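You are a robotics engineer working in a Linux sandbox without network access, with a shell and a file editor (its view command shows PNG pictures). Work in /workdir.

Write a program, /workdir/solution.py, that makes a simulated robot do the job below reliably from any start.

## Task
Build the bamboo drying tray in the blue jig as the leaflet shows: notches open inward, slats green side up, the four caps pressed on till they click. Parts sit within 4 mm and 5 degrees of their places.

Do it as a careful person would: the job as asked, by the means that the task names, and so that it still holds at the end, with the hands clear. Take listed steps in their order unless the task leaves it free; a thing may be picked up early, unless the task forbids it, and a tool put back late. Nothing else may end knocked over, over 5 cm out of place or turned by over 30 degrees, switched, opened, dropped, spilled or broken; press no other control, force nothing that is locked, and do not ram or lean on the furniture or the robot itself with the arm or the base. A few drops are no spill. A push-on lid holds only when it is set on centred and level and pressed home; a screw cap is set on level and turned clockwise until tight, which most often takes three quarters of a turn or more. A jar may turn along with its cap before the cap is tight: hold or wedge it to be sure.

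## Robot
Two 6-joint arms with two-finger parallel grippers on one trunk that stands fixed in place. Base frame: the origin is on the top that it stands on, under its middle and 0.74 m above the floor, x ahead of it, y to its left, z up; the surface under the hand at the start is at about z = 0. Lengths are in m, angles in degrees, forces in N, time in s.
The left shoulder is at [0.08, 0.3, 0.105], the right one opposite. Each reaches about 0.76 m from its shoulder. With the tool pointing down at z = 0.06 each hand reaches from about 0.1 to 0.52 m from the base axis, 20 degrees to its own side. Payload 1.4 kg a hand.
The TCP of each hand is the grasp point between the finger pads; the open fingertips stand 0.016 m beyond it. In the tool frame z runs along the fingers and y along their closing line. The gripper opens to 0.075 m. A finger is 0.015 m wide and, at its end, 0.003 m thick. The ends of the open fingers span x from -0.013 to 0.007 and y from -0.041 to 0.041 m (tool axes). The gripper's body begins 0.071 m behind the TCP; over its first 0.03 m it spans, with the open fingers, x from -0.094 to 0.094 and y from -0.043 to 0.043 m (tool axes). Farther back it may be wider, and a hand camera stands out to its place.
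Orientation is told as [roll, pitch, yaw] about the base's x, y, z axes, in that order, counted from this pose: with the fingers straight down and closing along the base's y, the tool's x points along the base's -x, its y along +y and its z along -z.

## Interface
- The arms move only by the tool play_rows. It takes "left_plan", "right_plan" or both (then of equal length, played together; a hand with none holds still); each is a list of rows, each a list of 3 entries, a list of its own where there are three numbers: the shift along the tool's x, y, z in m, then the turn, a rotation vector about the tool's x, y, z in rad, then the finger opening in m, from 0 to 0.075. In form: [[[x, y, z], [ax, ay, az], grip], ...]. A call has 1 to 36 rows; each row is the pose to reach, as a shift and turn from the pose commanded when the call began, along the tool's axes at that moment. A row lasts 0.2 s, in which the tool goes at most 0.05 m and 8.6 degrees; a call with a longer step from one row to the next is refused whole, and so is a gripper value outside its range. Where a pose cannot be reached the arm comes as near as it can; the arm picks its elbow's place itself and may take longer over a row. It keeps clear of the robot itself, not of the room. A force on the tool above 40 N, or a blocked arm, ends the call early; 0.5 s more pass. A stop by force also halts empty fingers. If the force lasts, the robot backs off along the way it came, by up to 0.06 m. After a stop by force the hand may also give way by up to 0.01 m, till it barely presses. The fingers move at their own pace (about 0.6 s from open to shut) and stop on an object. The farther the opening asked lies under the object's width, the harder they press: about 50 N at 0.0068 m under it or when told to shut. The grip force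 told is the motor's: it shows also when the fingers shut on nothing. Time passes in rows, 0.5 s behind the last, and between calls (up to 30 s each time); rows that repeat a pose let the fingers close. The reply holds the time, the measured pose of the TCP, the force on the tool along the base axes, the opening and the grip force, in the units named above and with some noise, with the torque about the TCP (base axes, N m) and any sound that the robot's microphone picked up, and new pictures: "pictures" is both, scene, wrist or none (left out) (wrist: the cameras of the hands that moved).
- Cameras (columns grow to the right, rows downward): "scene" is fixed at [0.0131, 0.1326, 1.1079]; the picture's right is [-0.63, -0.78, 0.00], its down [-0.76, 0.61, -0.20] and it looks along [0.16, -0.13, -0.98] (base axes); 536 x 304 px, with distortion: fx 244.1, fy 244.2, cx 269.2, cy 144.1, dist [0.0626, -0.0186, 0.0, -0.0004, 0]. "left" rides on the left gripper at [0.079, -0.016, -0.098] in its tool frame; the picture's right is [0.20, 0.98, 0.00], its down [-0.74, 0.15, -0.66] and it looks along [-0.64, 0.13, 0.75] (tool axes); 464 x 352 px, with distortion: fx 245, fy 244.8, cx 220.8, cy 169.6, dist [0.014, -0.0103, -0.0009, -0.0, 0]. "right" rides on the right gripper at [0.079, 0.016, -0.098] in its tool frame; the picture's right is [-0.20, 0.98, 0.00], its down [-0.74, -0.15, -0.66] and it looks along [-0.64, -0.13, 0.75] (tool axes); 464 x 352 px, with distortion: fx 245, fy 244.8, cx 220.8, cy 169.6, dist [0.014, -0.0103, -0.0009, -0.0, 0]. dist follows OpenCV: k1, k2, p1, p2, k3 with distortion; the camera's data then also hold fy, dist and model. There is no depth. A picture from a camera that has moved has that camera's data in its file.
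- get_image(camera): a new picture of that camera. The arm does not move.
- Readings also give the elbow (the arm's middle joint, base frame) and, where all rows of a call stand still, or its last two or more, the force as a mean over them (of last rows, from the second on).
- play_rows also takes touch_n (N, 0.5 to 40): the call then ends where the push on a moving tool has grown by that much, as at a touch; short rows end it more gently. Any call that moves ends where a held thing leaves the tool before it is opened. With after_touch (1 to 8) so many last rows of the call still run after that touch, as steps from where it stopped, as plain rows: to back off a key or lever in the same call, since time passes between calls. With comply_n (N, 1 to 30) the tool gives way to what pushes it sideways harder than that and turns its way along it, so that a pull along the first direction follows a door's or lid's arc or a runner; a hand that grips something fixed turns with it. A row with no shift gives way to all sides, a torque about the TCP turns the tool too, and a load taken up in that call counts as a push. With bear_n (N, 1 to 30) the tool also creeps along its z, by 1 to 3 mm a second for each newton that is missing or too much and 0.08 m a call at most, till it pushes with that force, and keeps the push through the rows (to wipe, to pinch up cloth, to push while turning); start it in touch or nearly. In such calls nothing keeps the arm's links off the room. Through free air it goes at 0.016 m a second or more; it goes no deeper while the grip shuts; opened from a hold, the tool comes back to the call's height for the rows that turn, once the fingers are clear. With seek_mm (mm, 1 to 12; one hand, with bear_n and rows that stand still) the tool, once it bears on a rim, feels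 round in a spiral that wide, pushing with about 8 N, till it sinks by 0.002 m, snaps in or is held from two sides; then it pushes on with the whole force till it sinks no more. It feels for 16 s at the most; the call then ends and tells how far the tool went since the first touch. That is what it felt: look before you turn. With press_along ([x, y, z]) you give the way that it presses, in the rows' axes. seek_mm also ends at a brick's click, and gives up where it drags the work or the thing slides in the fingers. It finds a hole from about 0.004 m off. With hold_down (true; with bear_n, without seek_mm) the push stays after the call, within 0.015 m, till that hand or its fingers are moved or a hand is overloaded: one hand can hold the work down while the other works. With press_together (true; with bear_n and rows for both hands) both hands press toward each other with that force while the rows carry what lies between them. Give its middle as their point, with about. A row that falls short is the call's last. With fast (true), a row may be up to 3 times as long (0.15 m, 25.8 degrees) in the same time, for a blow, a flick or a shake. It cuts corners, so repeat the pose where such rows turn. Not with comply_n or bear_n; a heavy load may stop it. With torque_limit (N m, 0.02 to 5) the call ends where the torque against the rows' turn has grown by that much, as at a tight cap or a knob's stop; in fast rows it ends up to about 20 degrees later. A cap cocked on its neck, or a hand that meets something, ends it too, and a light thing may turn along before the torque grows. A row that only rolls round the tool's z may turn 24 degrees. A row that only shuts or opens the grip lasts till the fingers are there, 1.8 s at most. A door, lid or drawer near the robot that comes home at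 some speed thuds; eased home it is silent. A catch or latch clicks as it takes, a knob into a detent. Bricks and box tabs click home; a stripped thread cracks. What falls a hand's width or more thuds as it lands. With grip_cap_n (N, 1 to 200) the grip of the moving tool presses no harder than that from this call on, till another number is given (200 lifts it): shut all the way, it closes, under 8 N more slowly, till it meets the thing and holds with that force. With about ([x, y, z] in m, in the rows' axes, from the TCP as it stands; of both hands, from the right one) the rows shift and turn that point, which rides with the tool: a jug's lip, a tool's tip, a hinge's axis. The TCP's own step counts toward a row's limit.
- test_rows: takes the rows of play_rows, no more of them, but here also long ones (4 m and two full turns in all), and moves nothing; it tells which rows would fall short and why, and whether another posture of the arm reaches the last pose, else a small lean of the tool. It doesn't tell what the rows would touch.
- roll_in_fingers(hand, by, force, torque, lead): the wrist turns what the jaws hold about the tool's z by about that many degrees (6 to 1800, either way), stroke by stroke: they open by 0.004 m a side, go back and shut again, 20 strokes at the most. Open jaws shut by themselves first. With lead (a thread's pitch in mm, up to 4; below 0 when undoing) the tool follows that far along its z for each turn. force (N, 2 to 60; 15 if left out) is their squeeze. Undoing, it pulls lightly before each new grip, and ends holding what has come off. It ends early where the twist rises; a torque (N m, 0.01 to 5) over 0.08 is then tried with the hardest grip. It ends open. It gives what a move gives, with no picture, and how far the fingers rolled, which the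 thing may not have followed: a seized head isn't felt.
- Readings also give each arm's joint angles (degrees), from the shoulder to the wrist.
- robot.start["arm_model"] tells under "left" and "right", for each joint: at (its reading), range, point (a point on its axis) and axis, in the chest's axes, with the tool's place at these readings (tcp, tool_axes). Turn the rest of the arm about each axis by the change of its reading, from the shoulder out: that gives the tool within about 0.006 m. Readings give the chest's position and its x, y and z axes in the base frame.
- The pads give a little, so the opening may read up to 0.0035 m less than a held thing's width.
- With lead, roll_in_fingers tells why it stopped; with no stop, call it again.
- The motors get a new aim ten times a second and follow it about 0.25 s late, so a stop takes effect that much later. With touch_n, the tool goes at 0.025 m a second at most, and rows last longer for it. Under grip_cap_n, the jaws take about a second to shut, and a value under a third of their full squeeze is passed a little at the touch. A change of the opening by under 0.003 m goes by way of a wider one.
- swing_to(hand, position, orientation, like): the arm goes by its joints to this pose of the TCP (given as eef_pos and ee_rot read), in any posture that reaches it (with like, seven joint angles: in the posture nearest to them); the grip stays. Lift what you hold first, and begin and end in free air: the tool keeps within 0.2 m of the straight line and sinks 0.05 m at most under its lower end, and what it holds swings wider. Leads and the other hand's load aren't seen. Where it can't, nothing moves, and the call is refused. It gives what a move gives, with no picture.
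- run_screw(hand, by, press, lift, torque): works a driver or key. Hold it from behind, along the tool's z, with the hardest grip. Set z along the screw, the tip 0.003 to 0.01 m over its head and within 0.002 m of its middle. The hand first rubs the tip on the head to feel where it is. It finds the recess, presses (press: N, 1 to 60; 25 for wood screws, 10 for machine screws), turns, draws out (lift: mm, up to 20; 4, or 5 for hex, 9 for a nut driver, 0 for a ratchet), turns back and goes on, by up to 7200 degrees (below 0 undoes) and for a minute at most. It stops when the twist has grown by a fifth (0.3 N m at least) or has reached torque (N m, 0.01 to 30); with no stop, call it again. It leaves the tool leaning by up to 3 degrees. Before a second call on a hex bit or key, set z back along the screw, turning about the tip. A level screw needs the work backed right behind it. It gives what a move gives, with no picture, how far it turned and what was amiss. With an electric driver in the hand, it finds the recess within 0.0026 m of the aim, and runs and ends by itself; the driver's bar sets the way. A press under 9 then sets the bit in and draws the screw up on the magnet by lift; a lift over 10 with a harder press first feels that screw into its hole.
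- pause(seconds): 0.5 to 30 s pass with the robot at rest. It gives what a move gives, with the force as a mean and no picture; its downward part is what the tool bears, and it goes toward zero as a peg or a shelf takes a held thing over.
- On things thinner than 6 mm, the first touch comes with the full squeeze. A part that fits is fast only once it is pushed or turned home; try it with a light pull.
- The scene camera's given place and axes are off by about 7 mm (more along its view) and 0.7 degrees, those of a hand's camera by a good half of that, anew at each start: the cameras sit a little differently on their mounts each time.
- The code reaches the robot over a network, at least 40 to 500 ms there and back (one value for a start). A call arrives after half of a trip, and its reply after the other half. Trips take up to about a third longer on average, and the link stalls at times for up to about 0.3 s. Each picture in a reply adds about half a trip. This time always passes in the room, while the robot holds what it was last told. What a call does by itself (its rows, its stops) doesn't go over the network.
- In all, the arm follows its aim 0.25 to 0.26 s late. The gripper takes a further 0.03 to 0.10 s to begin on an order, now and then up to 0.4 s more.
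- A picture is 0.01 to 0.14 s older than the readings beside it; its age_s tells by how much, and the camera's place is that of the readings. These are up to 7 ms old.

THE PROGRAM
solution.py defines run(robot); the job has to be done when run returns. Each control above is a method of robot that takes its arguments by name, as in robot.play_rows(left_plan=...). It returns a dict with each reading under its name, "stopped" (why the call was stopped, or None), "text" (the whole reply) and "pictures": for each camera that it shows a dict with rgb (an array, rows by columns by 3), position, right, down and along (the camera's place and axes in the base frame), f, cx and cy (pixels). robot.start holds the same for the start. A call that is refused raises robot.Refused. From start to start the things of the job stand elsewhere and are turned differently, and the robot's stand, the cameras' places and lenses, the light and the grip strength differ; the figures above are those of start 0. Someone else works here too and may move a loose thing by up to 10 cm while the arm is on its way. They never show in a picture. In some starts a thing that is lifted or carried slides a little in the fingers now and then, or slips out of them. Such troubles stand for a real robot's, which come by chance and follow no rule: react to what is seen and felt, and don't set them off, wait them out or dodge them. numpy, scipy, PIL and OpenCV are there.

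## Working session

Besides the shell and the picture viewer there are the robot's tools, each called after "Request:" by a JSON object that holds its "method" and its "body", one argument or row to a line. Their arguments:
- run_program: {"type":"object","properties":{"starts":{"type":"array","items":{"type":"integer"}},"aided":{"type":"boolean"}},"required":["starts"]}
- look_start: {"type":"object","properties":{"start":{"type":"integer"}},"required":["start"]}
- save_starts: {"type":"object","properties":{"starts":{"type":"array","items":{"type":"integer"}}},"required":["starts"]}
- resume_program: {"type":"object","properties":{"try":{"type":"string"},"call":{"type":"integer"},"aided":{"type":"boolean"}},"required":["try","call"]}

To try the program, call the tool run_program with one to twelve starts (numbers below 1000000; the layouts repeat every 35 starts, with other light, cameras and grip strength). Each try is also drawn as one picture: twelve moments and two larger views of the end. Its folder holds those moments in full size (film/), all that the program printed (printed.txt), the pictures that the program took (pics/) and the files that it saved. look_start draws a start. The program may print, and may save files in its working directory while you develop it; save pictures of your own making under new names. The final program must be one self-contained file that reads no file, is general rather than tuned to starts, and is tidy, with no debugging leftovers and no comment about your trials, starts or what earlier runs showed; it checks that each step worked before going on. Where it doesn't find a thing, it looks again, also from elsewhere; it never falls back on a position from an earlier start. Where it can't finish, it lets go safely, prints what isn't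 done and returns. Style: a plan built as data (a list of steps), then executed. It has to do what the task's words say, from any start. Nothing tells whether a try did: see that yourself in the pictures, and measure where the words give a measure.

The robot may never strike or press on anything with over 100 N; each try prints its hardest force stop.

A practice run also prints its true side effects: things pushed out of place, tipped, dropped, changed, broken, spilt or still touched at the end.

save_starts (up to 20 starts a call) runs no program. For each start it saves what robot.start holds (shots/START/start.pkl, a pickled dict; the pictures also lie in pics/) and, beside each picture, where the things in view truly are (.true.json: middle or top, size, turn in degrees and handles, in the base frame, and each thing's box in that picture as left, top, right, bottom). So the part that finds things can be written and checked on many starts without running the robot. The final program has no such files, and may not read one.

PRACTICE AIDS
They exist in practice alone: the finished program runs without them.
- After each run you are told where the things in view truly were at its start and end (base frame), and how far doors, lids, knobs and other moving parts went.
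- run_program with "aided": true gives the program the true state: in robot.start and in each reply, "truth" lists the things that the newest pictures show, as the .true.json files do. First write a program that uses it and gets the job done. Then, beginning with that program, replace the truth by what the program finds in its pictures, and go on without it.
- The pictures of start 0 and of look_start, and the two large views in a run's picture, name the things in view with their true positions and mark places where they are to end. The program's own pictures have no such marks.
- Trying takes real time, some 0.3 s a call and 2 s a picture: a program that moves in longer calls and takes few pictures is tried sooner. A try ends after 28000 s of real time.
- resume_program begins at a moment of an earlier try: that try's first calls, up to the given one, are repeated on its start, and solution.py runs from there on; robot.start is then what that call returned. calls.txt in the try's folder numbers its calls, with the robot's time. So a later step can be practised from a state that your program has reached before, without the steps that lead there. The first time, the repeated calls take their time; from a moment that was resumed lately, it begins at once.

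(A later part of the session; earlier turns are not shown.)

```bash
cd /workdir; wc -l src/*.py; ls
```

```text
   142 src/a_geometry.py
   151 src/b_shapes.py
   212 src/c_picture.py
   236 src/d_belief.py
   136 src/e_chart.py
   326 src/f_room.py
   156 src/g_hand.py
   299 src/h_eyes.py
   447 src/i_job.py
  2105 total
dev
pics
runs
shots
solution.py
src
start0
tmp
```

```bash
cd /workdir; cat src/i_job.py | head -520
```

```text
# ---------------------------------------------------------------- the job

@dataclass(frozen=True)
class Step:
    action: str
    kind: str
    x: float = 0.0
    y: float = 0.0

    def __str__(self):
        place = f" at x = {self.x:+.3f}, y = {self.y:+.3f} of the jig" if self.action == "fit" else "s"
        return f"{self.action} the {self.kind}{place}"


def make_plan():
    """The leaflet's steps in their order; each layer is checked before the next goes on."""
    sides = (1, -1)
    return [Step("find", "part"),
            *(Step("fit", "batten", 0, s * PIN_Y) for s in sides), Step("check", "batten"),
            *(Step("fit", "rail", s * PIN_X, 0) for s in sides), Step("check", "rail"),
            *(Step("fit", "slat", 0, k * PITCH) for k in range(-4, 5)), Step("check", "slat"),
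            *(Step("fit", "strip", s * PIN_X, 0) for s in sides), Step("check", "strip"),
            *(Step("fit", "cap", s * PIN_X, -t * PIN_Y) for t in sides for s in sides)]


TRIES = 26
# For each kind: the height of its underside in place, and how far above that it meets what guides it.
LEVEL = {"batten": 0.012, "rail": 0.026, "slat": 0.0362, "strip": 0.046, "cap": 0.0552}
ENTRY = {"batten": 0.0062, "rail": 0.041, "slat": 0.0081, "strip": 0.021, "cap": 0.0118}
# The stages of a part's way in, each a list of poses in mm: the shift toward its far end, and the heights of its far
# and near ends.  It is lined up at the first.  A slat's far end goes in first and is pushed against the rail's wall.
WAY_IN = {"batten": [[(0, 9, 9)], [(0, -2.5, -2.5)]],
          "rail": [[(0, 44, 44)], [(0, 32, 32)], [(0, 16, 16)], [(0, -2.5, -2.5)]],
          "slat": [[(-3, 11, 20)], [(-3, 3, 12), (3, 3, 12), (3, -1, -1), (0, -2, -2), (0, -0.3, -0.3)]],
          "strip": [[(0, 24, 24)], [(0, 12, 12)], [(0, -2.5, -2.5)]],
          "cap": [[(0, 15, 15)], [(0, 0.5, 0.5)]]}
IN_HAND = spread(np.array([1.0, 0.3, 0.7]) * MM, np.array([0.4, 0.7, 0.4]) * DEG)
CREEP = spread(np.array([0.3, 0.05, 0.2]) * MM, np.array([0.05, 0.2, 0.05]) * DEG)
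SLIDE = spread(np.array([5, 0.3, 3]) * MM, np.array([0.4, 4, 0.4]) * DEG)


def sloped(T, form, shift, ahead, behind):
    """The pose shifted along its x, with its two ends raised by these heights."""
    return T @ pose((shift, 0, (ahead + behind) / 2), turn((0, (behind - ahead) / form.length, 0)))


def clamped(T, form):
    """A part's pose in the tool's frame once the jaws have squared and centred it."""
    across = T[1, :3] * [form.round, 1, 0]
    across = T[:3, :3] @ across / np.linalg.norm(across)
    T = about(PAD, np.cross(across, [0, 1, 0]) / np.sinc(np.arccos(min(across[1], 1)) / np.pi)) @ T
    return pose((0, -T[1, 3], 0)) @ T


class Job:
    def __init__(self, robot):
        self.robot, self.eyes = robot, Eyes(robot)
        self.belief, self.hands = self.eyes.belief, self.eyes.hands
        self.step, self.in_work, self.begun, self.unclicked, self.jig_shots = None, None, [], [], []

    # ---- places

    def placed(self, kind):
        return [part for part in self.belief.parts if part.kind == kind and part.slot]

    def goals(self, step=None):
        """The poses that will do for a step's part, from where the parts under it truly lie."""
        step = step or self.step
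        if step.kind == "batten":
            a, b = np.array([[-PIN_X, step.y], [PIN_X, step.y]])
        elif step.kind == "slat":
            a, b = (apply(rail.pose, [[np.sign(rail.slot.x) * step.y, 0, 0]])[0, :2] for rail in self.placed("rail"))
        else:
            pins = np.vstack([apply(batten.pose, [[-PIN_X, 0, 0], [PIN_X, 0, 0]])[:, :2] for batten in self.placed("batten")])
            ys = (step.y, step.y) if step.kind == "cap" else (-np.sign(step.x) * PIN_Y, np.sign(step.x) * PIN_Y)
            a, b = (pins[np.linalg.norm(pins - [step.x, y], axis=1).argmin()] for y in ys)
        return flat(*(a + b) / 2, np.arctan2(*(b - a)[::-1]), LEVEL[step.kind]) @ UPRIGHT[step.kind].likes

    def nearest_goal(self, T, step=None):
        goals = self.goals(step)
        return goals[np.argmax(goals[:, :2, 0] @ T[:2, 0])]

    def seated(self, form, T, step=None):
        """Whether a part in this pose is in the step's place."""
        miss = np.abs(apply(T, form.ends) - apply(self.nearest_goal(T, step), form.ends))
        return not form.tipped and (miss < np.array([3.5 if form.kind == "batten" else 2.5, 2.5, 3]) * MM).all()

    def planner(self, part):
        return Planner(self.belief, self.eyes.foreign, self.eyes.bare, part)

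    def loose_strip(self):
        """The strip under the step's cap, if no cap holds it yet: pressed at one end, it would seesaw."""
        if self.step.kind == "cap" and all(cap.slot.x != self.step.x for cap in self.placed("cap")):
            return next(strip for strip in self.placed("strip") if strip.slot.x == self.step.x)
        return None

    def choose(self, loose):
        """The cheapest move that brings one of these parts to the step's place, or nearer to it."""
        goals, side = self.goals(), "right" if self.loose_strip() else None
        for part in loose:
            if part.form is UPRIGHT["cap"] and (np.abs(part.miss(goals[0])) < 5 * MM).all():
                planner = self.planner(part)
                return planner.move("press", planner.barred(side) + planner.grasps.fitting)
        first = [part for part in loose if part is self.in_work or part.pose[2, 3] > 5 * MM]
        planners = sorted(map(self.planner, first or loose), key=lambda planner: (planner.starts[0] + planner.barred(side) / 200).min())[:2]
        if planners[0].starts[0].min() > DRAG_COST and planners[0].drag().cost < DRAG_COST:
            return planners[0].drag()
        return min((planner.move_to(goals, side) for planner in planners), key=lambda move: move.cost)

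    def lost(self, part, reason, step=None):
        """Gives up what was known of a part's place and notes where to look for it.  Returns the trouble to raise."""
        form, upright, goal = part.form, UPRIGHT[part.kind], self.goals(step)[0]
        self.eyes.hints.append((form, Room(self.belief, without=part).resting(form, part.pose)))
        if np.linalg.norm((part.pose - goal)[:2, 3]) < 0.03:
            heights = np.linspace(0, ENTRY[part.kind], 2 + int(ENTRY[part.kind] / 0.02))
            self.eyes.hints += [(upright, sloped(goal, upright, 0, a, b)) for a, b in product(heights, heights)
                                if a == b or not upright.round]
        part.forget()
        return Trouble(f"the {part.kind} {reason}")

    # ---- handling

    def approach(self, move):
        """Brings the hand close over the part, and makes sure on the way that the part is still there."""
        hand, part, planned = self.eyes.use(move.side), move.part, move.part.pose
        for close in (False, True):
            hand.grip = move.opening if close else max(move.opening, 0.05)
            if close:
                hand.settle(raised(part.pose @ move.tool, part.form.height + 2 * MM), picture=True)
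            else:
                hand.travel(raised(planned @ move.tool, 0.04), picture=True)
            if not self.eyes.spot(hand, part, MM if close else 1.5 * MM):
                self.eyes.ghosts.append((part.form, planned))
                raise self.lost(part, "is not where it was")
            if close:
                self.eyes.tell_ends(hand, part)
            if np.abs(part.miss(planned)).max() > 5 * MM:
                raise Trouble(f"the {part.kind} lies otherwise than it did")
        cover(self.eyes.bare, apply(part.pose, part.form.corners(0.014)), 1)
        return hand

    def drag(self, hand, move):
        part = move.part
        for T, pace in ((part.pose, 0.004), (move.target, 0.002)):
            hand.glide(raised(T @ move.tool, -0.012), pace=pace)
            log("  drag", np.round(step_to(T @ move.tool, hand.tool) * np.repeat([1 / MM, 1 / DEG], 3), 1))
        hand.glide(raised(hand.tool, 0.03))
        part.failed.clear()
        self.eyes.hints.append((part.form, move.target))
        self.lost(part, "has been dragged")

    def grasp(self, hand, form):
        """Shuts the jaws; tells whether they have something of this form's width."""
        hand.set_grip(0)
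        log("  width", hand.arm.opening)
        return form.width - 3.7 * MM < hand.arm.opening < form.width + 2 * MM

    def take(self, hand, move):
        part = self.in_work = move.part
        tool = part.pose @ move.tool
        part.failed.append(tool)
        hand.settle(tool, pace=0.002, shake=0.55)
        log("  at grasp", np.round(step_to(tool, hand.tool) * np.repeat([1 / MM, 1 / DEG], 3), 1))
        if hand.tool[2, 3] - tool[2, 3] > 2 * MM:
            hand.settle(raised(tool, tool[2, 3] - hand.tool[2, 3]), shake=0.55)
            log("  at grasp again", np.round(step_to(tool, hand.tool) * np.repeat([1 / MM, 1 / DEG], 3), 1))
        if hand.tool[2, 3] - tool[2, 3] > 4.5 * MM or not self.grasp(hand, part.form):
            self.release(hand)
            raise self.lost(part, "did not come between the fingers")
        part.put(clamped(inverse(hand.tool) @ part.pose, part.form), IN_HAND, hand.arm)
        part.firm, part.as_taken = True, self.eyes.picture(hand) if part.kind == "cap" else None
        if move.way != "press":
            hand.glide(raised(hand.tool, 0.025), picture=True, pace=0.004)
            self.watch(hand, insist=True)
        part.failed.pop()

    def feel(self, hand):
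        if hand.arm.opening < hand.load.form.width - 5 * MM:
            raise self.lost(hand.load, "has slipped out of the fingers")

    def watch(self, hand, insist=False):
        """Measures how the part sits in the hand.  Once it has slid it must be taken anew before it is fitted."""
        self.feel(hand)
        part, before = hand.load, hand.load.own_pose()
        slid = [(pose((0, 0, 3 * MM)) @ pivot(angle) @ before, SLIDE, 0.1) for angle in (0, -8, 8, -16, 16, -25, 25)]
        if not part.as_taken:
            part.firm &= self.eyes.look(hand, part, [(before, CREEP, 0)] + slid)
        elif self.eyes.has_shifted(hand, part):
            self.eyes.look(hand, part, slid[:3])
            part.firm, part.as_taken = False, self.eyes.picture(hand)
        else:
            self.eyes.look(hand, part, [(before, CREEP, 0)], enough=0)
        change = part.own_pose() @ inverse(before)
        log("   in hand", np.round(step_to(pose(PAD), change @ pose(PAD)) * np.repeat([1 / MM, 1 / DEG], 3), 1))
        part.firm &= np.linalg.norm(apply(change, [PAD]) - PAD) < 3 * MM and change[2, 2] > np.cos(6 * DEG)
        if insist and not part.firm:
            raise Trouble(f"the {part.kind} does not sit in the fingers as it was taken")

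    def lower(self, hand, *poses):
        """Shakes the load down through these poses."""
        hand.settle(*(T @ inverse(hand.load.own_pose()) for T in poses), picture=True, pace=0.0015, shake=0.55)
        self.watch(hand)

    def release(self, hand):
        part = hand.load
        if part:
            part.put(part.pose, part.form.lying(MM))
        hand.set_grip(max(hand.grip, hand.arm.opening + 8 * MM))
        hand.settle(raised(hand.tool, 0.025), picture=bool(part), pace=0.004, shake=0)
        for other in self.belief.parts[1:]:
            other.loosen(other.form.lying((0.5 if other.slot else 0.2) * MM))

    def lay_down(self, hand, T, lean=0):
        """Lets the load go in this pose, unless something holds it up."""
        part = hand.load
        leaning = inverse(part.own_pose()) @ pivot(lean) @ part.own_pose()
        hand.travel(raised(T, 0.015) @ leaning @ inverse(part.own_pose()), picture=True)
        self.watch(hand)
        self.lower(hand, raised(T, -2.5 * MM) @ leaning)
        log("  laid", np.round(part.miss(T) / MM, 1).tolist())
        if part.miss(T)[:, 2].max() > (7 + 4 * part.held_up) * MM:
            part.held_up += 1
            cover(self.eyes.bare, apply(T, part.form.corners(0.01)), 0)
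            raise Trouble(f"something is in the way of the {part.kind}")
        part.held_up = 0
        self.release(hand)
        part.put(Room(self.belief, without=part).resting(part.form, part.pose), part.form.lying(MM))
        if T[2, 2] < 0.9 or not self.eyes.spot(hand, part, MM):
            raise self.lost(part, "has to be looked for where it was laid down")

    def put_aside(self, hand):
        self.eyes.use(hand.side).set_grip(0)
        self.feel(hand)
        self.lay_down(hand, *self.planner(hand.load).aside(self.goals()))

    def hand_over(self, giver):
        """Passes a tipped part to the other hand, which then holds it upright."""
        part, upright = giver.load, UPRIGHT[giver.load.kind]
        taker = spare = next(hand for hand in self.hands.values() if hand is not giver)
        cost, meeting, tool = self.planner(part).meeting(giver.arm, part.own_pose())
        log("  meeting", cost, meeting.round(2).tolist(), tool.round(2).tolist())
        if cost >= NEVER:
            raise Trouble(f"the hands cannot meet at the {part.kind}")
        giver.travel(meeting, picture=True)
        self.watch(giver, insist=True)
        taker.grip = upright.width + 0.03
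        taker.travel(part.pose @ part.form.upright @ tool @ pose((0, 0, -0.07)), picture=True)
        try:
            for back in (0.04, 0.02, 0):
                self.eyes.look(taker, part, [(part.own_pose(), IN_HAND, 0)])
                taker.settle(part.pose @ part.form.upright @ tool @ pose((0, 0, -back)), picture=back > 0)
            if not self.grasp(taker, upright):
                raise Trouble(f"the other hand did not get the {part.kind}")
            part.put(clamped(inverse(taker.tool) @ part.pose @ part.form.upright, upright), 6 * IN_HAND, taker.arm, upright)
            spare = giver
        finally:
            spare.withdraw()

    def line_up(self, hand, aim):
        """Brings the load to the pose that aim gives, as that is measured on the way."""
        part = hand.load
        for turn_ in range(5):
            hand.settle(aim() @ inverse(part.own_pose()), picture=turn_ == 0)
            if turn_ == 0:
                self.watch(hand, insist=True)
            log("  miss", np.round(part.miss(aim()) / MM, 1).tolist())
            if np.abs(part.miss(aim())[:, :2]).max() < ((1.2 if part.kind == "slat" else 0.6) + 0.15 * turn_) * MM:
                break

    def insert(self, hand, near):
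        """Lines the load up with its place and lets it down, again and again if need be.  True once it is in."""
        part, (hover, *stages) = hand.load, WAY_IN[hand.load.kind]
        far_is_ahead = part.own_pose()[0, 0] < 0

        def at(row):
            shift, far, close = np.array(row) * [1 + attempt / 3, 1, 1] * MM
            return sloped(self.nearest_goal(near), part.form, *((shift, far, close) if far_is_ahead else (-shift, close, far)))

        def passes(stage):
            self.lower(hand, *map(at, stage))
            log("  down", stage[-1][1], np.round(part.miss(self.nearest_goal(near)) / MM, 1).tolist())
            return hand.clicked or part.miss(at(stage[-1]))[:, 2].max() < 5.8 * MM

        attempt = 0
        hand.travel(raised(at(hover[0]), 0.012) @ inverse(part.own_pose()), picture=True)
        self.watch(hand, insist=True)
        self.steady_strip(hand)
        for attempt in range(4):
            self.line_up(hand, lambda: at(hover[0]))
            if all(map(passes, stages)):
                return True
        return False

    def steady_strip(self, hand):
        """While this hand is over its pin, sets the other's fingertips on the strip if that is still loose."""
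        strip = self.loose_strip()
        move = strip and self.planner(strip).steady("left", hand.tool)
        log("  steady", move and (round(move.cost, 1), (strip.pose @ move.tool)[:3, 3].round(3), round(np.degrees(np.arccos(-move.tool[2, 2])))))
        if move and move.cost < NEVER:
            helper = self.hands[move.side]
            helper.grip = 0.0
            helper.travel(raised(strip.pose @ move.tool, 0.025), picture=True)
            self.eyes.look(helper, strip, [(strip.pose, strip.form.lying(0), 0)])
            helper.settle(raised(strip.pose @ move.tool, -3 * MM), pace=0.003, shake=0.55)

    def press(self, hand, part):
        """Presses a cap down till it clicks, easing off between the tries; then lets go."""
        for force in (7, 12, 9, 16, 22):
            if not hand.clicked:
                self.lower(hand, raised(self.nearest_goal(part.pose), 3 * MM))
            if not hand.clicked:
                hand.play([hand.aim] * 14, bear_n=force, press_along=(-hand.tool[2, :3]).tolist())
                log("  bear", force, np.round(part.miss(self.goals()[0])[0] / MM, 1), "lean", np.round(part.pose[:2, 2] / DEG, 1), np.round(hand.tool[:3, 3] / MM, 1), hand.clicked)
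        self.release(hand)
        self.eyes.use(hand.side)
        if not hand.clicked:
            self.unclicked.append(self.step)
            if self.unclicked.count(self.step) < 3:
                raise Trouble("the cap did not click")
            print("Not done: no click was heard at the step to", self.step)
        part.put(self.goals()[0], part.form.lying(MM))
        part.slot = self.step

    def confirm(self, hand, part):
        """Whether the part is in its place: at that height it must fit there both from above and from its side."""
        def fits():
            T = self.nearest_goal(part.pose)
            T = levelled(part.pose, T[2, 3]) if np.abs(part.miss(T)[:, :2]).max() < 2.5 * MM else T
            part.put(T, part.form.lying(1.5 * MM))
            seen = self.eyes.look(hand, part, [(T, part.form.lying(0), 0)], enough=0.55)
            log("  result", seen, np.round(part.miss(self.nearest_goal(T)) / MM, 1).tolist())
            return seen and self.seated(part.form, part.pose)

        return fits() and any(self.eyes.shoot(*view) and fits() for view in self.eyes.side_views(hand, part))

    def make(self, move):
        hand, part = self.approach(move), move.part
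        if move.way == "drag":
            return self.drag(hand, move)
        if move.way == "press":
            self.steady_strip(hand)
        self.take(hand, move)
        hand.clicked = False
        if move.way == "press":
            return self.press(hand, part)
        if move.way == "hand over":
            return self.hand_over(hand)
        if move.way != "fit":
            return self.lay_down(hand, move.target)
        if not self.insert(hand, move.target):
            self.put_aside(hand)
            raise self.lost(part, "does not go in")
        if part.kind == "cap":
            return self.press(hand, part)
        self.release(hand)
        if not self.confirm(hand, part):
            raise self.lost(part, "is not seen in its place")
        return None

    # ---- the steps: each tells whether it is done, and else gets nearer to that

    def find(self, step):
        eyes = self.eyes
        eyes.calibrate()
        self.begun.append(step)
        if not self.jig_shots:
            self.jig_shots = eyes.find_jig(eyes.scene_chart() if self.begun.count(step) % 2 else eyes.hand_chart())
        chart = eyes.survey(shots=self.jig_shots, untouched=True)
        eyes.foreign[:] = np.where(chart.sharp > 0.2, np.minimum(chart.foreign(), grown(eyes.foreign, 0.03)), eyes.foreign)
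        if any(self.belief.missing(kind) for kind in COUNT):
            eyes.survey(untouched=True)
        return True

    def fit(self, step):
        self.step = step
        self.begun.append(step)
        loose = [part for part in self.belief.parts if part.kind == step.kind and not part.slot]
        for part in loose:
            if step.kind != "cap" and self.seated(part.form, part.pose):
                part.put(levelled(part.pose, LEVEL[step.kind]), part.form.lying(0.7 * MM))
                part.slot = step
        if any(part.slot == step for part in self.belief.parts):
            return True
        if not loose:
            self.eyes.survey()
            return False
        move = self.choose(loose)
        log(f"{step}: {move.way} {move.side} cost {move.cost:.1f} form {FORMS[step.kind].index(move.part.form)} tilt {np.degrees(np.arccos(-move.tool[2, 2])):.0f} at {move.tool[0, 3]:.3f} opening {move.opening:.3f} from {move.part.pose[:3, 3].round(3)}")
        if move.cost >= NEVER:
            raise self.lost(move.part, "cannot be taken where it is seen")
        self.make(move)
        return False

    def check(self, step):
        if step not in self.begun:
            parts = self.placed(step.kind)
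            shots = self.eyes.tour(np.vstack([apply(part.pose, part.form.ends) for part in parts]), 3, 0.7)
            for part in parts:
                rating, T = self.eyes.trial(part, part.form, part.pose, shots)
                log("  check", round(rating, 2), np.round((apply(T, part.form.ends) - apply(self.nearest_goal(T, part.slot), part.form.ends)) / MM, 1).tolist())
                if rating < SEEN or not self.seated(part.form, T, part.slot):
                    self.lost(part, "is no longer in its place", part.slot)
            self.begun.append(step)
            return False
        return all(self.fit(slot) for slot in dict.fromkeys(self.begun) if (slot.action, slot.kind) == ("fit", step.kind))

    def free_hands(self):
        for hand in self.hands.values():
            if hand.load:
                self.put_aside(hand)
            elif hand.grip == 0 and hand.arm.opening > 4 * MM:
                self.release(hand)

    def carry_out(self, step):
        """Works at a step till it is seen to be done, clearing up after each mishap."""
        for _ in range(TRIES):
            try:
                self.free_hands()
                self.eyes.search()
                if getattr(self, step.action)(step):
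                    return True
            except (Trouble, self.robot.Refused) as trouble:
                print(f"While trying to {step}: {trouble}")
        return False

    def leave(self):
        """Lays down whatever is held and takes the hands clear."""
        for _ in range(6):
            with suppress(Trouble, self.robot.Refused):
                self.free_hands()
                for hand in self.hands.values():
                    hand.park()
                return

    def run(self, plan):
        undone = list(dropwhile(self.carry_out, plan))
        self.leave()
        for step in undone:
            print("Not done:", step)


def log(*words, quiet=False):
    quiet or print(*words)


def run(robot):
    Job(robot).run(make_plan())
```

```bash
cd /workdir; cat src/a_geometry.py src/b_shapes.py
```

```text
"""Builds the bamboo drying tray in the blue jig.

Everything is reckoned in the jig's frame: origin on the table under its middle, x along the battens,
y along the rails.  One Kalman filter holds the poses of the parts and the errors of both arms and their
cameras; each picture corrects it by fitting the edges of the known shapes.  The job is a list of steps
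(make_plan), each of which is carried out, looked at, and done again if it did not work.
"""
from contextlib import contextmanager, suppress
from dataclasses import dataclass
from functools import cache, cached_property
from itertools import dropwhile, islice, product

import cv2
import numpy as np
from scipy.linalg import block_diag
from scipy.spatial import ConvexHull, cKDTree
from scipy.spatial.transform import Rotation

MM, DEG = 0.001, np.pi / 180
UP = np.array([0.0, 0.0, 1.0])
TOOL_DOWN = np.diag([-1.0, 1.0, -1.0])


# ---------------------------------------------------------------- poses

def turn(vector):
    return cv2.Rodrigues(np.asarray(vector, float))[0]


def pose(position=(0, 0, 0), axes=np.eye(3)):
    T = np.eye(4)
    T[:3, :3], T[:3, 3] = axes, position
    return T


def flat(x, y, yaw, z=0.0):
    return pose((x, y, z), turn((0, 0, yaw)))


HALF_TURN = flat(0, 0, np.pi)


def inverse(T):
    return pose(-T[:3, :3].T @ T[:3, 3], T[:3, :3].T)


def apply(T, points):
    return np.asarray(points) @ np.swapaxes(T[..., :3, :3], -1, -2) + T[..., None, :3, 3]


def nudged(T, step):
    """The pose shifted by step[:3] and turned about its own origin by step[3:]."""
    return pose(T[:3, 3] + step[:3], turn(step[3:]) @ T[:3, :3])


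def step_to(A, B):
    return np.r_[B[:3, 3] - A[:3, 3], Rotation.from_matrix(B[:3, :3] @ A[:3, :3].T).as_rotvec()]


def raised(T, height):
    return pose((0, 0, height)) @ T


def about(point, vector):
    """A turn about this point."""
    return pose(point, turn(vector)) @ pose(-np.asarray(point))


def yaw_of(T):
    return np.arctan2(T[1, 0], T[0, 0])


def levelled(T, z):
    return flat(T[0, 3], T[1, 3], yaw_of(T), z)


def twists(origin, axes=np.eye(3)):
    """Columns: the twists, about the world's origin, of shifts along and turns about these axes."""
    return np.block([[axes, np.cross(origin, axes.T).T], [np.zeros((3, 3)), axes]])


def spread(*deviations):
    return np.diag(np.hstack(deviations) ** 2)


# ---------------------------------------------------------------- the arm's kinematics (base frame)

SHOULDER = {"left": np.array([0.06, 0.3, 0.105]), "right": np.array([0.06, -0.3, 0.105])}
OFFSET, UPPER_ARM, FOREARM, WRIST, BEND = 0.02, 0.2641, 0.2522, 0.0739, 13.75 * DEG
TCP_FROM_WRIST = np.array([0.0439, 0.0, 0.1663])
TRUNK = np.array([[0, 0, 0], [0, 0, 0.08], [-0.15, 0, 0.7]])
LIMITS = np.array([[-148, 148], [-88, 118], [2, 175], [-88, 88], [-88, 88], [-118, 118]]) * DEG


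def forward(side, q):
    """The tool's pose at these joint angles, with a point on and the direction of each joint's axis."""
    out, across = np.array([np.cos(q[0]), np.sin(q[0]), 0]), np.array([-np.sin(q[0]), np.cos(q[0]), 0])
    upper, fore, link, x0 = (out * np.sin(a) + UP * np.cos(a) for a in
                             (q[1], q[1] + q[2] - BEND, q[1:4].sum(), q[1:4].sum() + np.pi / 2))
    points = np.cumsum([SHOULDER[side], OFFSET * out, UPPER_ARM * upper, FOREARM * fore, WRIST * link, 0 * UP], 0)
    z = link * np.cos(q[4]) + across * np.sin(q[4])
    y0 = across * np.cos(q[4]) - link * np.sin(q[4])
    axes = np.array([x0 * np.cos(q[5]) + y0 * np.sin(q[5]), y0 * np.cos(q[5]) - x0 * np.sin(q[5]), z]).T
    return pose(points[5] + axes @ TCP_FROM_WRIST, axes), points, np.array([UP, across, across, across, -x0, z])


def joints_for(side, T):
    """Joint angles for tool poses, and how far the elbow stays bent (below zero: out of reach)."""
    x, z = T[..., :3, 0], T[..., :3, 2]
    wrist = T[..., :3, 3] - T[..., :3, :3] @ TCP_FROM_WRIST - SHOULDER[side]
    swing = np.arctan2(wrist[..., 1], wrist[..., 0])
    c, s = np.cos(swing), np.sin(swing)
    pitch = np.arctan2(c * z[..., 0] + s * z[..., 1], z[..., 2]) % (2 * np.pi)
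    r = np.hypot(wrist[..., 0], wrist[..., 1]) - OFFSET - WRIST * np.sin(pitch)
    h = wrist[..., 2] - WRIST * np.cos(pitch)
    k = (r * r + h * h - UPPER_ARM ** 2 - FOREARM ** 2) / (2 * UPPER_ARM * FOREARM)
    elbow = np.arccos(np.clip(k, -1, 1))
    lift = np.arctan2(r, h) - np.arctan2(FOREARM * np.sin(elbow), UPPER_ARM + FOREARM * np.cos(elbow))
    x0 = np.stack([c * np.cos(pitch), s * np.cos(pitch), -np.sin(pitch)], -1)
    lean = np.arcsin(np.clip(c * z[..., 1] - s * z[..., 0], -1, 1))
    roll = np.arctan2((np.cross(x0, x) * z).sum(-1), (x0 * x).sum(-1))
    q = np.stack([swing, lift, elbow + BEND, pitch - lift - elbow - BEND, lean, roll], -1)
    return q, np.where(k < 1, elbow, 1 - k)


def body_gap(side, q, T):
    """The room to spare between arm and trunk, hand and upper arm, and hand and the other arm when parked."""
    foot, out = SHOULDER[side], np.stack([np.cos(q[..., 0]), np.sin(q[..., 0]), 0 * q[..., 0]], -1)
    reach = OFFSET + UPPER_ARM * np.sin(q[..., 1]) + FOREARM * np.sin(q[..., 1] + q[..., 2] - BEND)
    reach = reach + WRIST * np.maximum(np.sin(q[..., 1:4].sum(-1)), 0)
    nearest = foot + np.minimum(np.maximum(-out @ foot, 0), reach)[..., None] * out
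    gaps = [np.linalg.norm(nearest[..., :2], axis=-1) - 0.11]
    upper = out * np.sin(q[..., 1:2]) + UP * np.cos(q[..., 1:2])
    camera, palm = np.moveaxis(apply(T, [[0.079, 0, -0.098], [-0.02, 0, -0.09]]), -2, 0)
    for point, least, berth in ((camera, 0.082, 0.095), (palm, 0.105, 0.145)):
        gaps.append(np.hypot(np.maximum(point[..., 0] - 0.27, 0), point[..., 1] + foot[1]) - berth)
        point = np.maximum(point - foot - OFFSET * out, [-9, -9, 0])
        along = np.maximum((point * upper).sum(-1, keepdims=True), 0)
        gaps.append(np.linalg.norm(point - along * upper, axis=-1) - least)
    return np.minimum.reduce(gaps)


# ---------------------------------------------------------------- shapes

TABLE, BLUE, BROWN, WOOD, GREEN, PITH, HOLE, HAND = range(8)
# Colours as (log brightness, red against green, yellow against blue).
PAINT = np.array([[0, 0, 0], [0.2, -0.41, -0.58], [-0.08, 0.14, 0.17], [0.47, -0.02, 0.18], [0.39, -0.21, 0.36],
                  [0.5, -0.01, 0.12], [-0.9, 0.08, 0.25], [-0.55, -0.16, -0.25]]) + [4.55, 0.22, 0.34]
COLOUR_SPREAD, GLARE = np.array([0.3, 0.045, 0.08]), np.array([0.2, -0.08, -0.14])
PIN_X, PIN_Y, PITCH = 0.072, 0.132, 0.027
JIG_TOP, BATTEN_TOP, NOTCH_FLOOR, PIN_TOP = 0.012, 0.014, 0.010, 0.055
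SIZE = {"jig": (0.204, 0.31, 0.012), "batten": (0.18, 0.024, 0.014), "rail": (0.29, 0.022, 0.018),
        "strip": (0.29, 0.022, 0.009), "slat": (0.156, 0.013, 0.010), "cap": (0.018, 0.018, 0.019)}
COUNT = {"jig": 1, "batten": 2, "rail": 2, "slat": 9, "strip": 2, "cap": 4}
# The ways a part can lie, upright first: its roll and pitch, the paint on top, and in how many turns it looks alike.
LIES = {"jig": [(0, 0, BLUE, 2)],
        "batten": [(0, 0, BROWN, 2), (90, 0, BROWN, 1)],
        "rail": [(0, 0, WOOD, 1), (90, 0, WOOD, 1), (-90, 0, WOOD, 1), (180, 0, WOOD, 1)],
        "slat": [(0, 0, GREEN, 2), (90, 0, WOOD, 1), (180, 0, WOOD, 2)],
        "strip": [(0, 0, BROWN, 2), (90, 0, BROWN, 2)],
        "cap": [(0, 0, WOOD, 18), (0, 90, WOOD, 1), (180, 0, WOOD, 18)]}


class Solid:
    """The convex hull of some points, in one colour."""

    def __init__(self, points, paint):
        points = np.asarray(points, float)
        hull = ConvexHull(points)
        _, first, face = np.unique(hull.equations.round(6), axis=0, return_index=True, return_inverse=True)
        face = face.ravel()
        self.paint, self.corners, self.planes = paint, points[hull.vertices], hull.equations[first]
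        self.bounds = np.vstack([self.planes, np.c_[np.eye(3), -points.max(0)], np.c_[-np.eye(3), points.min(0)]])
        self.edges = [(*points[np.delete(hull.simplices[i], k)], *self.planes[[face[i], face[j]], :3])
                      for (i, k), j in np.ndenumerate(hull.neighbors) if j > i and face[i] != face[j]]


class Shape:
    """Solids, with samples along their edges: point, step to the next, and the normals of both faces."""

    def __init__(self, solids):
        self.solids, rows = solids, []
        for a, b, n1, n2 in (edge for solid in solids for edge in solid.edges):
            length = np.linalg.norm(b - a)
            count = int(max(length / (1.5 * MM), length > 0.4 * MM))
            rows += [np.r_[a + (b - a) * (i + 0.5) / count, (b - a) / count, n1, n2] for i in range(count)]
        self.samples = np.array(rows)
        low, high = solids[0].corners.min(0) + [MM, MM, 0], solids[0].corners.max(0) - [MM, MM, 0]
        self.inside = np.random.default_rng(0).uniform([*low[:2], high[2]], high, (400, 3))


def box(x, y, z, paint, chamfer=0.0):
    x, y = sorted(x), sorted(y)
    levels = (z[0], 0), (z[1] - chamfer, 0), (z[1], chamfer)
    return Solid([(u, v, h) for h, cut in levels for u in (x[0] + cut, x[1] - cut) for v in y], paint)


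def bar(half_length, half_width, bottom, top, paint):
    return box((-half_length, half_length), (-half_width, half_width), (bottom, top), paint)


def tapered(levels, paint):
    """Levels: half length, half width and height."""
    return Solid([(u * x, v * y, z) for x, y, z in levels for u in (-1, 1) for v in (-1, 1)], paint)


def lathe(x, profile, paint):
    angles = np.arange(20) * np.pi / 10
    return Solid([(x + r * np.cos(a), r * np.sin(a), z) for r, z in profile for a in angles], paint)


def part_solids():
    """Each part about the middle of its underside, lying along x; a rail's notches open toward +y."""
    def holes(top):
        return [lathe(x, [(0.0039, -2e-5), (0.0039, top + 2e-5)], HOLE) for x in (-PIN_Y, PIN_Y)]

    teeth = [box((max((k - 5) * PITCH + 0.0071, -0.123), min((k - 4) * PITCH - 0.0071, 0.123)), (-0.007, 0.011),
                 (0.0102, 0.0183), WOOD, chamfer=0.0018) for k in range(10)]
    wall = box((-0.123, 0.123), (-0.011, -0.007), (0.0102, 0.0183), WOOD)
    pins = [lathe(x, [(0.003, BATTEN_TOP), (0.003, 0.052), (0.0022, PIN_TOP)], WOOD) for x in (-PIN_X, PIN_X)]
    pockets = []
    for s, y in product((-1, 1), (-PIN_Y, PIN_Y)):
        pockets.append(box((s * 0.0921, s * 0.0997), (y - 0.0204, y + 0.0204), (JIG_TOP, 0.0182), BLUE))
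        pockets += [box((s * 0.0605, s * 0.0921), (y + t * 0.0128, y + t * 0.0204), (JIG_TOP, 0.0182), BLUE)
                    for t in (-1, 1)]
    return {"jig": [bar(0.1017, 0.1548, 0, JIG_TOP, BLUE)] + pockets,
            "batten": [bar(0.0897, 0.0118, 0, BATTEN_TOP, BROWN)] + pins,
            "rail": [bar(0.1449, 0.011, 0, 0.0102, WOOD), wall] + teeth + holes(0.0102),
            "strip": [bar(0.1448, 0.0109, 0, 0.0092, BROWN)] + holes(0.0092),
            "slat": [tapered([(0.0781, 0.0062, 0), (0.0781, 0.0065, 0.0088)], PITH),
                     tapered([(0.0781, 0.0065, 0.0088), (0.0765, 0.003, 0.0099)], GREEN)],
            "cap": [lathe(0, [(0.0089, 0), (0.0089, 0.015), (0.0083, 0.017), (0.007, 0.0187)], WOOD),
                    lathe(0, [(0.0033, -2e-5), (0.0033, MM)], HOLE)]}


def block(size):
    """The corners of a block that stands on the origin."""
    return np.array(list(product((-0.5, 0.5), (-0.5, 0.5), (0, 1)))) * size


class Form:
    """A kind of part lying on one of its faces, about the middle of that face and along x."""

    def __init__(self, kind, solids, roll, pitch, paint, likes):
        axes = turn(np.array([roll, pitch, 0]) * DEG)
        corners = block(SIZE[kind]) @ axes.T
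        self.kind, self.paint, self.tipped, self.round = kind, paint, bool(roll or pitch), likes > 2
        self.size = self.length, self.width, self.height = np.ptp(corners, axis=0)
        self.upright = pose(self.size * [-0.5, -0.5, 0] - corners.min(0), axes)
        self.shape = Shape([Solid(apply(self.upright, solid.corners), solid.paint) for solid in solids])
        self.likes = np.array([flat(0, 0, 2 * np.pi * k / likes) for k in range(likes)])
        self.ends = np.array([[-0.5, 0, 0], [0.5, 0, 0]]) * self.length * (not self.round)

    def corners(self, extra=0.0):
        return block(self.size + [2 * extra, 2 * extra, 0])

    def underside(self, more_length=0.0, more_width=0.0):
        halves = self.length / 2 + more_length, self.width / 2 + more_width
        return np.array(list(product(*(np.linspace(-a, a, int(a / 0.006) + 2) for a in halves), [0])))

    def lying(self, size):
        """The doubt about such a part that lies flat, its ends uncertain by about this much."""
        yaw = size / min(self.length, 0.12) * (not self.round)
        return spread(size, size, 0.05 * MM, 0.02 * DEG, 0.02 * DEG, yaw)

    def doubt_at(self, T, size):
        """The doubt about a part that was found here: off the table it may lie askew."""
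        along = T[:3, 0]
        askew = block_diag(spread(0, 0, size / 2), (size / 0.05) ** 2 * np.outer(along, along)
                           + spread(size, size, 0) / max(self.length, 0.05) ** 2)
        return self.lying(size) + askew * (T[2, 3] > MM)


# A finger's sections in the tool frame: z, its span in x, its inner and outer face from the jaw.
FINGER = np.array([[14.9, -5.7, 6.5, -0.3, 2.4], [-12, -29.4, 7, 0.6, 6.9],
                   [-53.2, -66.9, 5.1, 3.4, 25.8], [-63, -80, 5.1, 3.4, 24.5]]) * MM


def finger_shape(sign, has_plate):
    solids = [Solid([(x, sign * y, s[0]) for s in FINGER[k:k + 2] for x in s[1:3] for y in s[3:]], HAND)
              for k in range(3)]
    if has_plate:
        return Shape(solids + [box((-0.02, 0.005), (-sign * 0.0342, sign * 0.0255), (-0.085, -0.0623), HAND)])
    return Shape(solids + [box((-0.09, 0), (sign * 0.002, sign * 0.0255), (-0.085, -0.0625), HAND)])


FORMS = {kind: [Form(kind, solids, *way) for way in LIES[kind]] for kind, solids in part_solids().items()}
UPRIGHT = {kind: forms[0] for kind, forms in FORMS.items()}
FINGERS = {"left": (finger_shape(1, True), finger_shape(-1, False)),
           "right": (finger_shape(1, False), finger_shape(-1, True))}
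PALM = Shape([box((-0.07, 0.002), (-0.042, 0.042), (-0.15, -0.069), HAND)])
```

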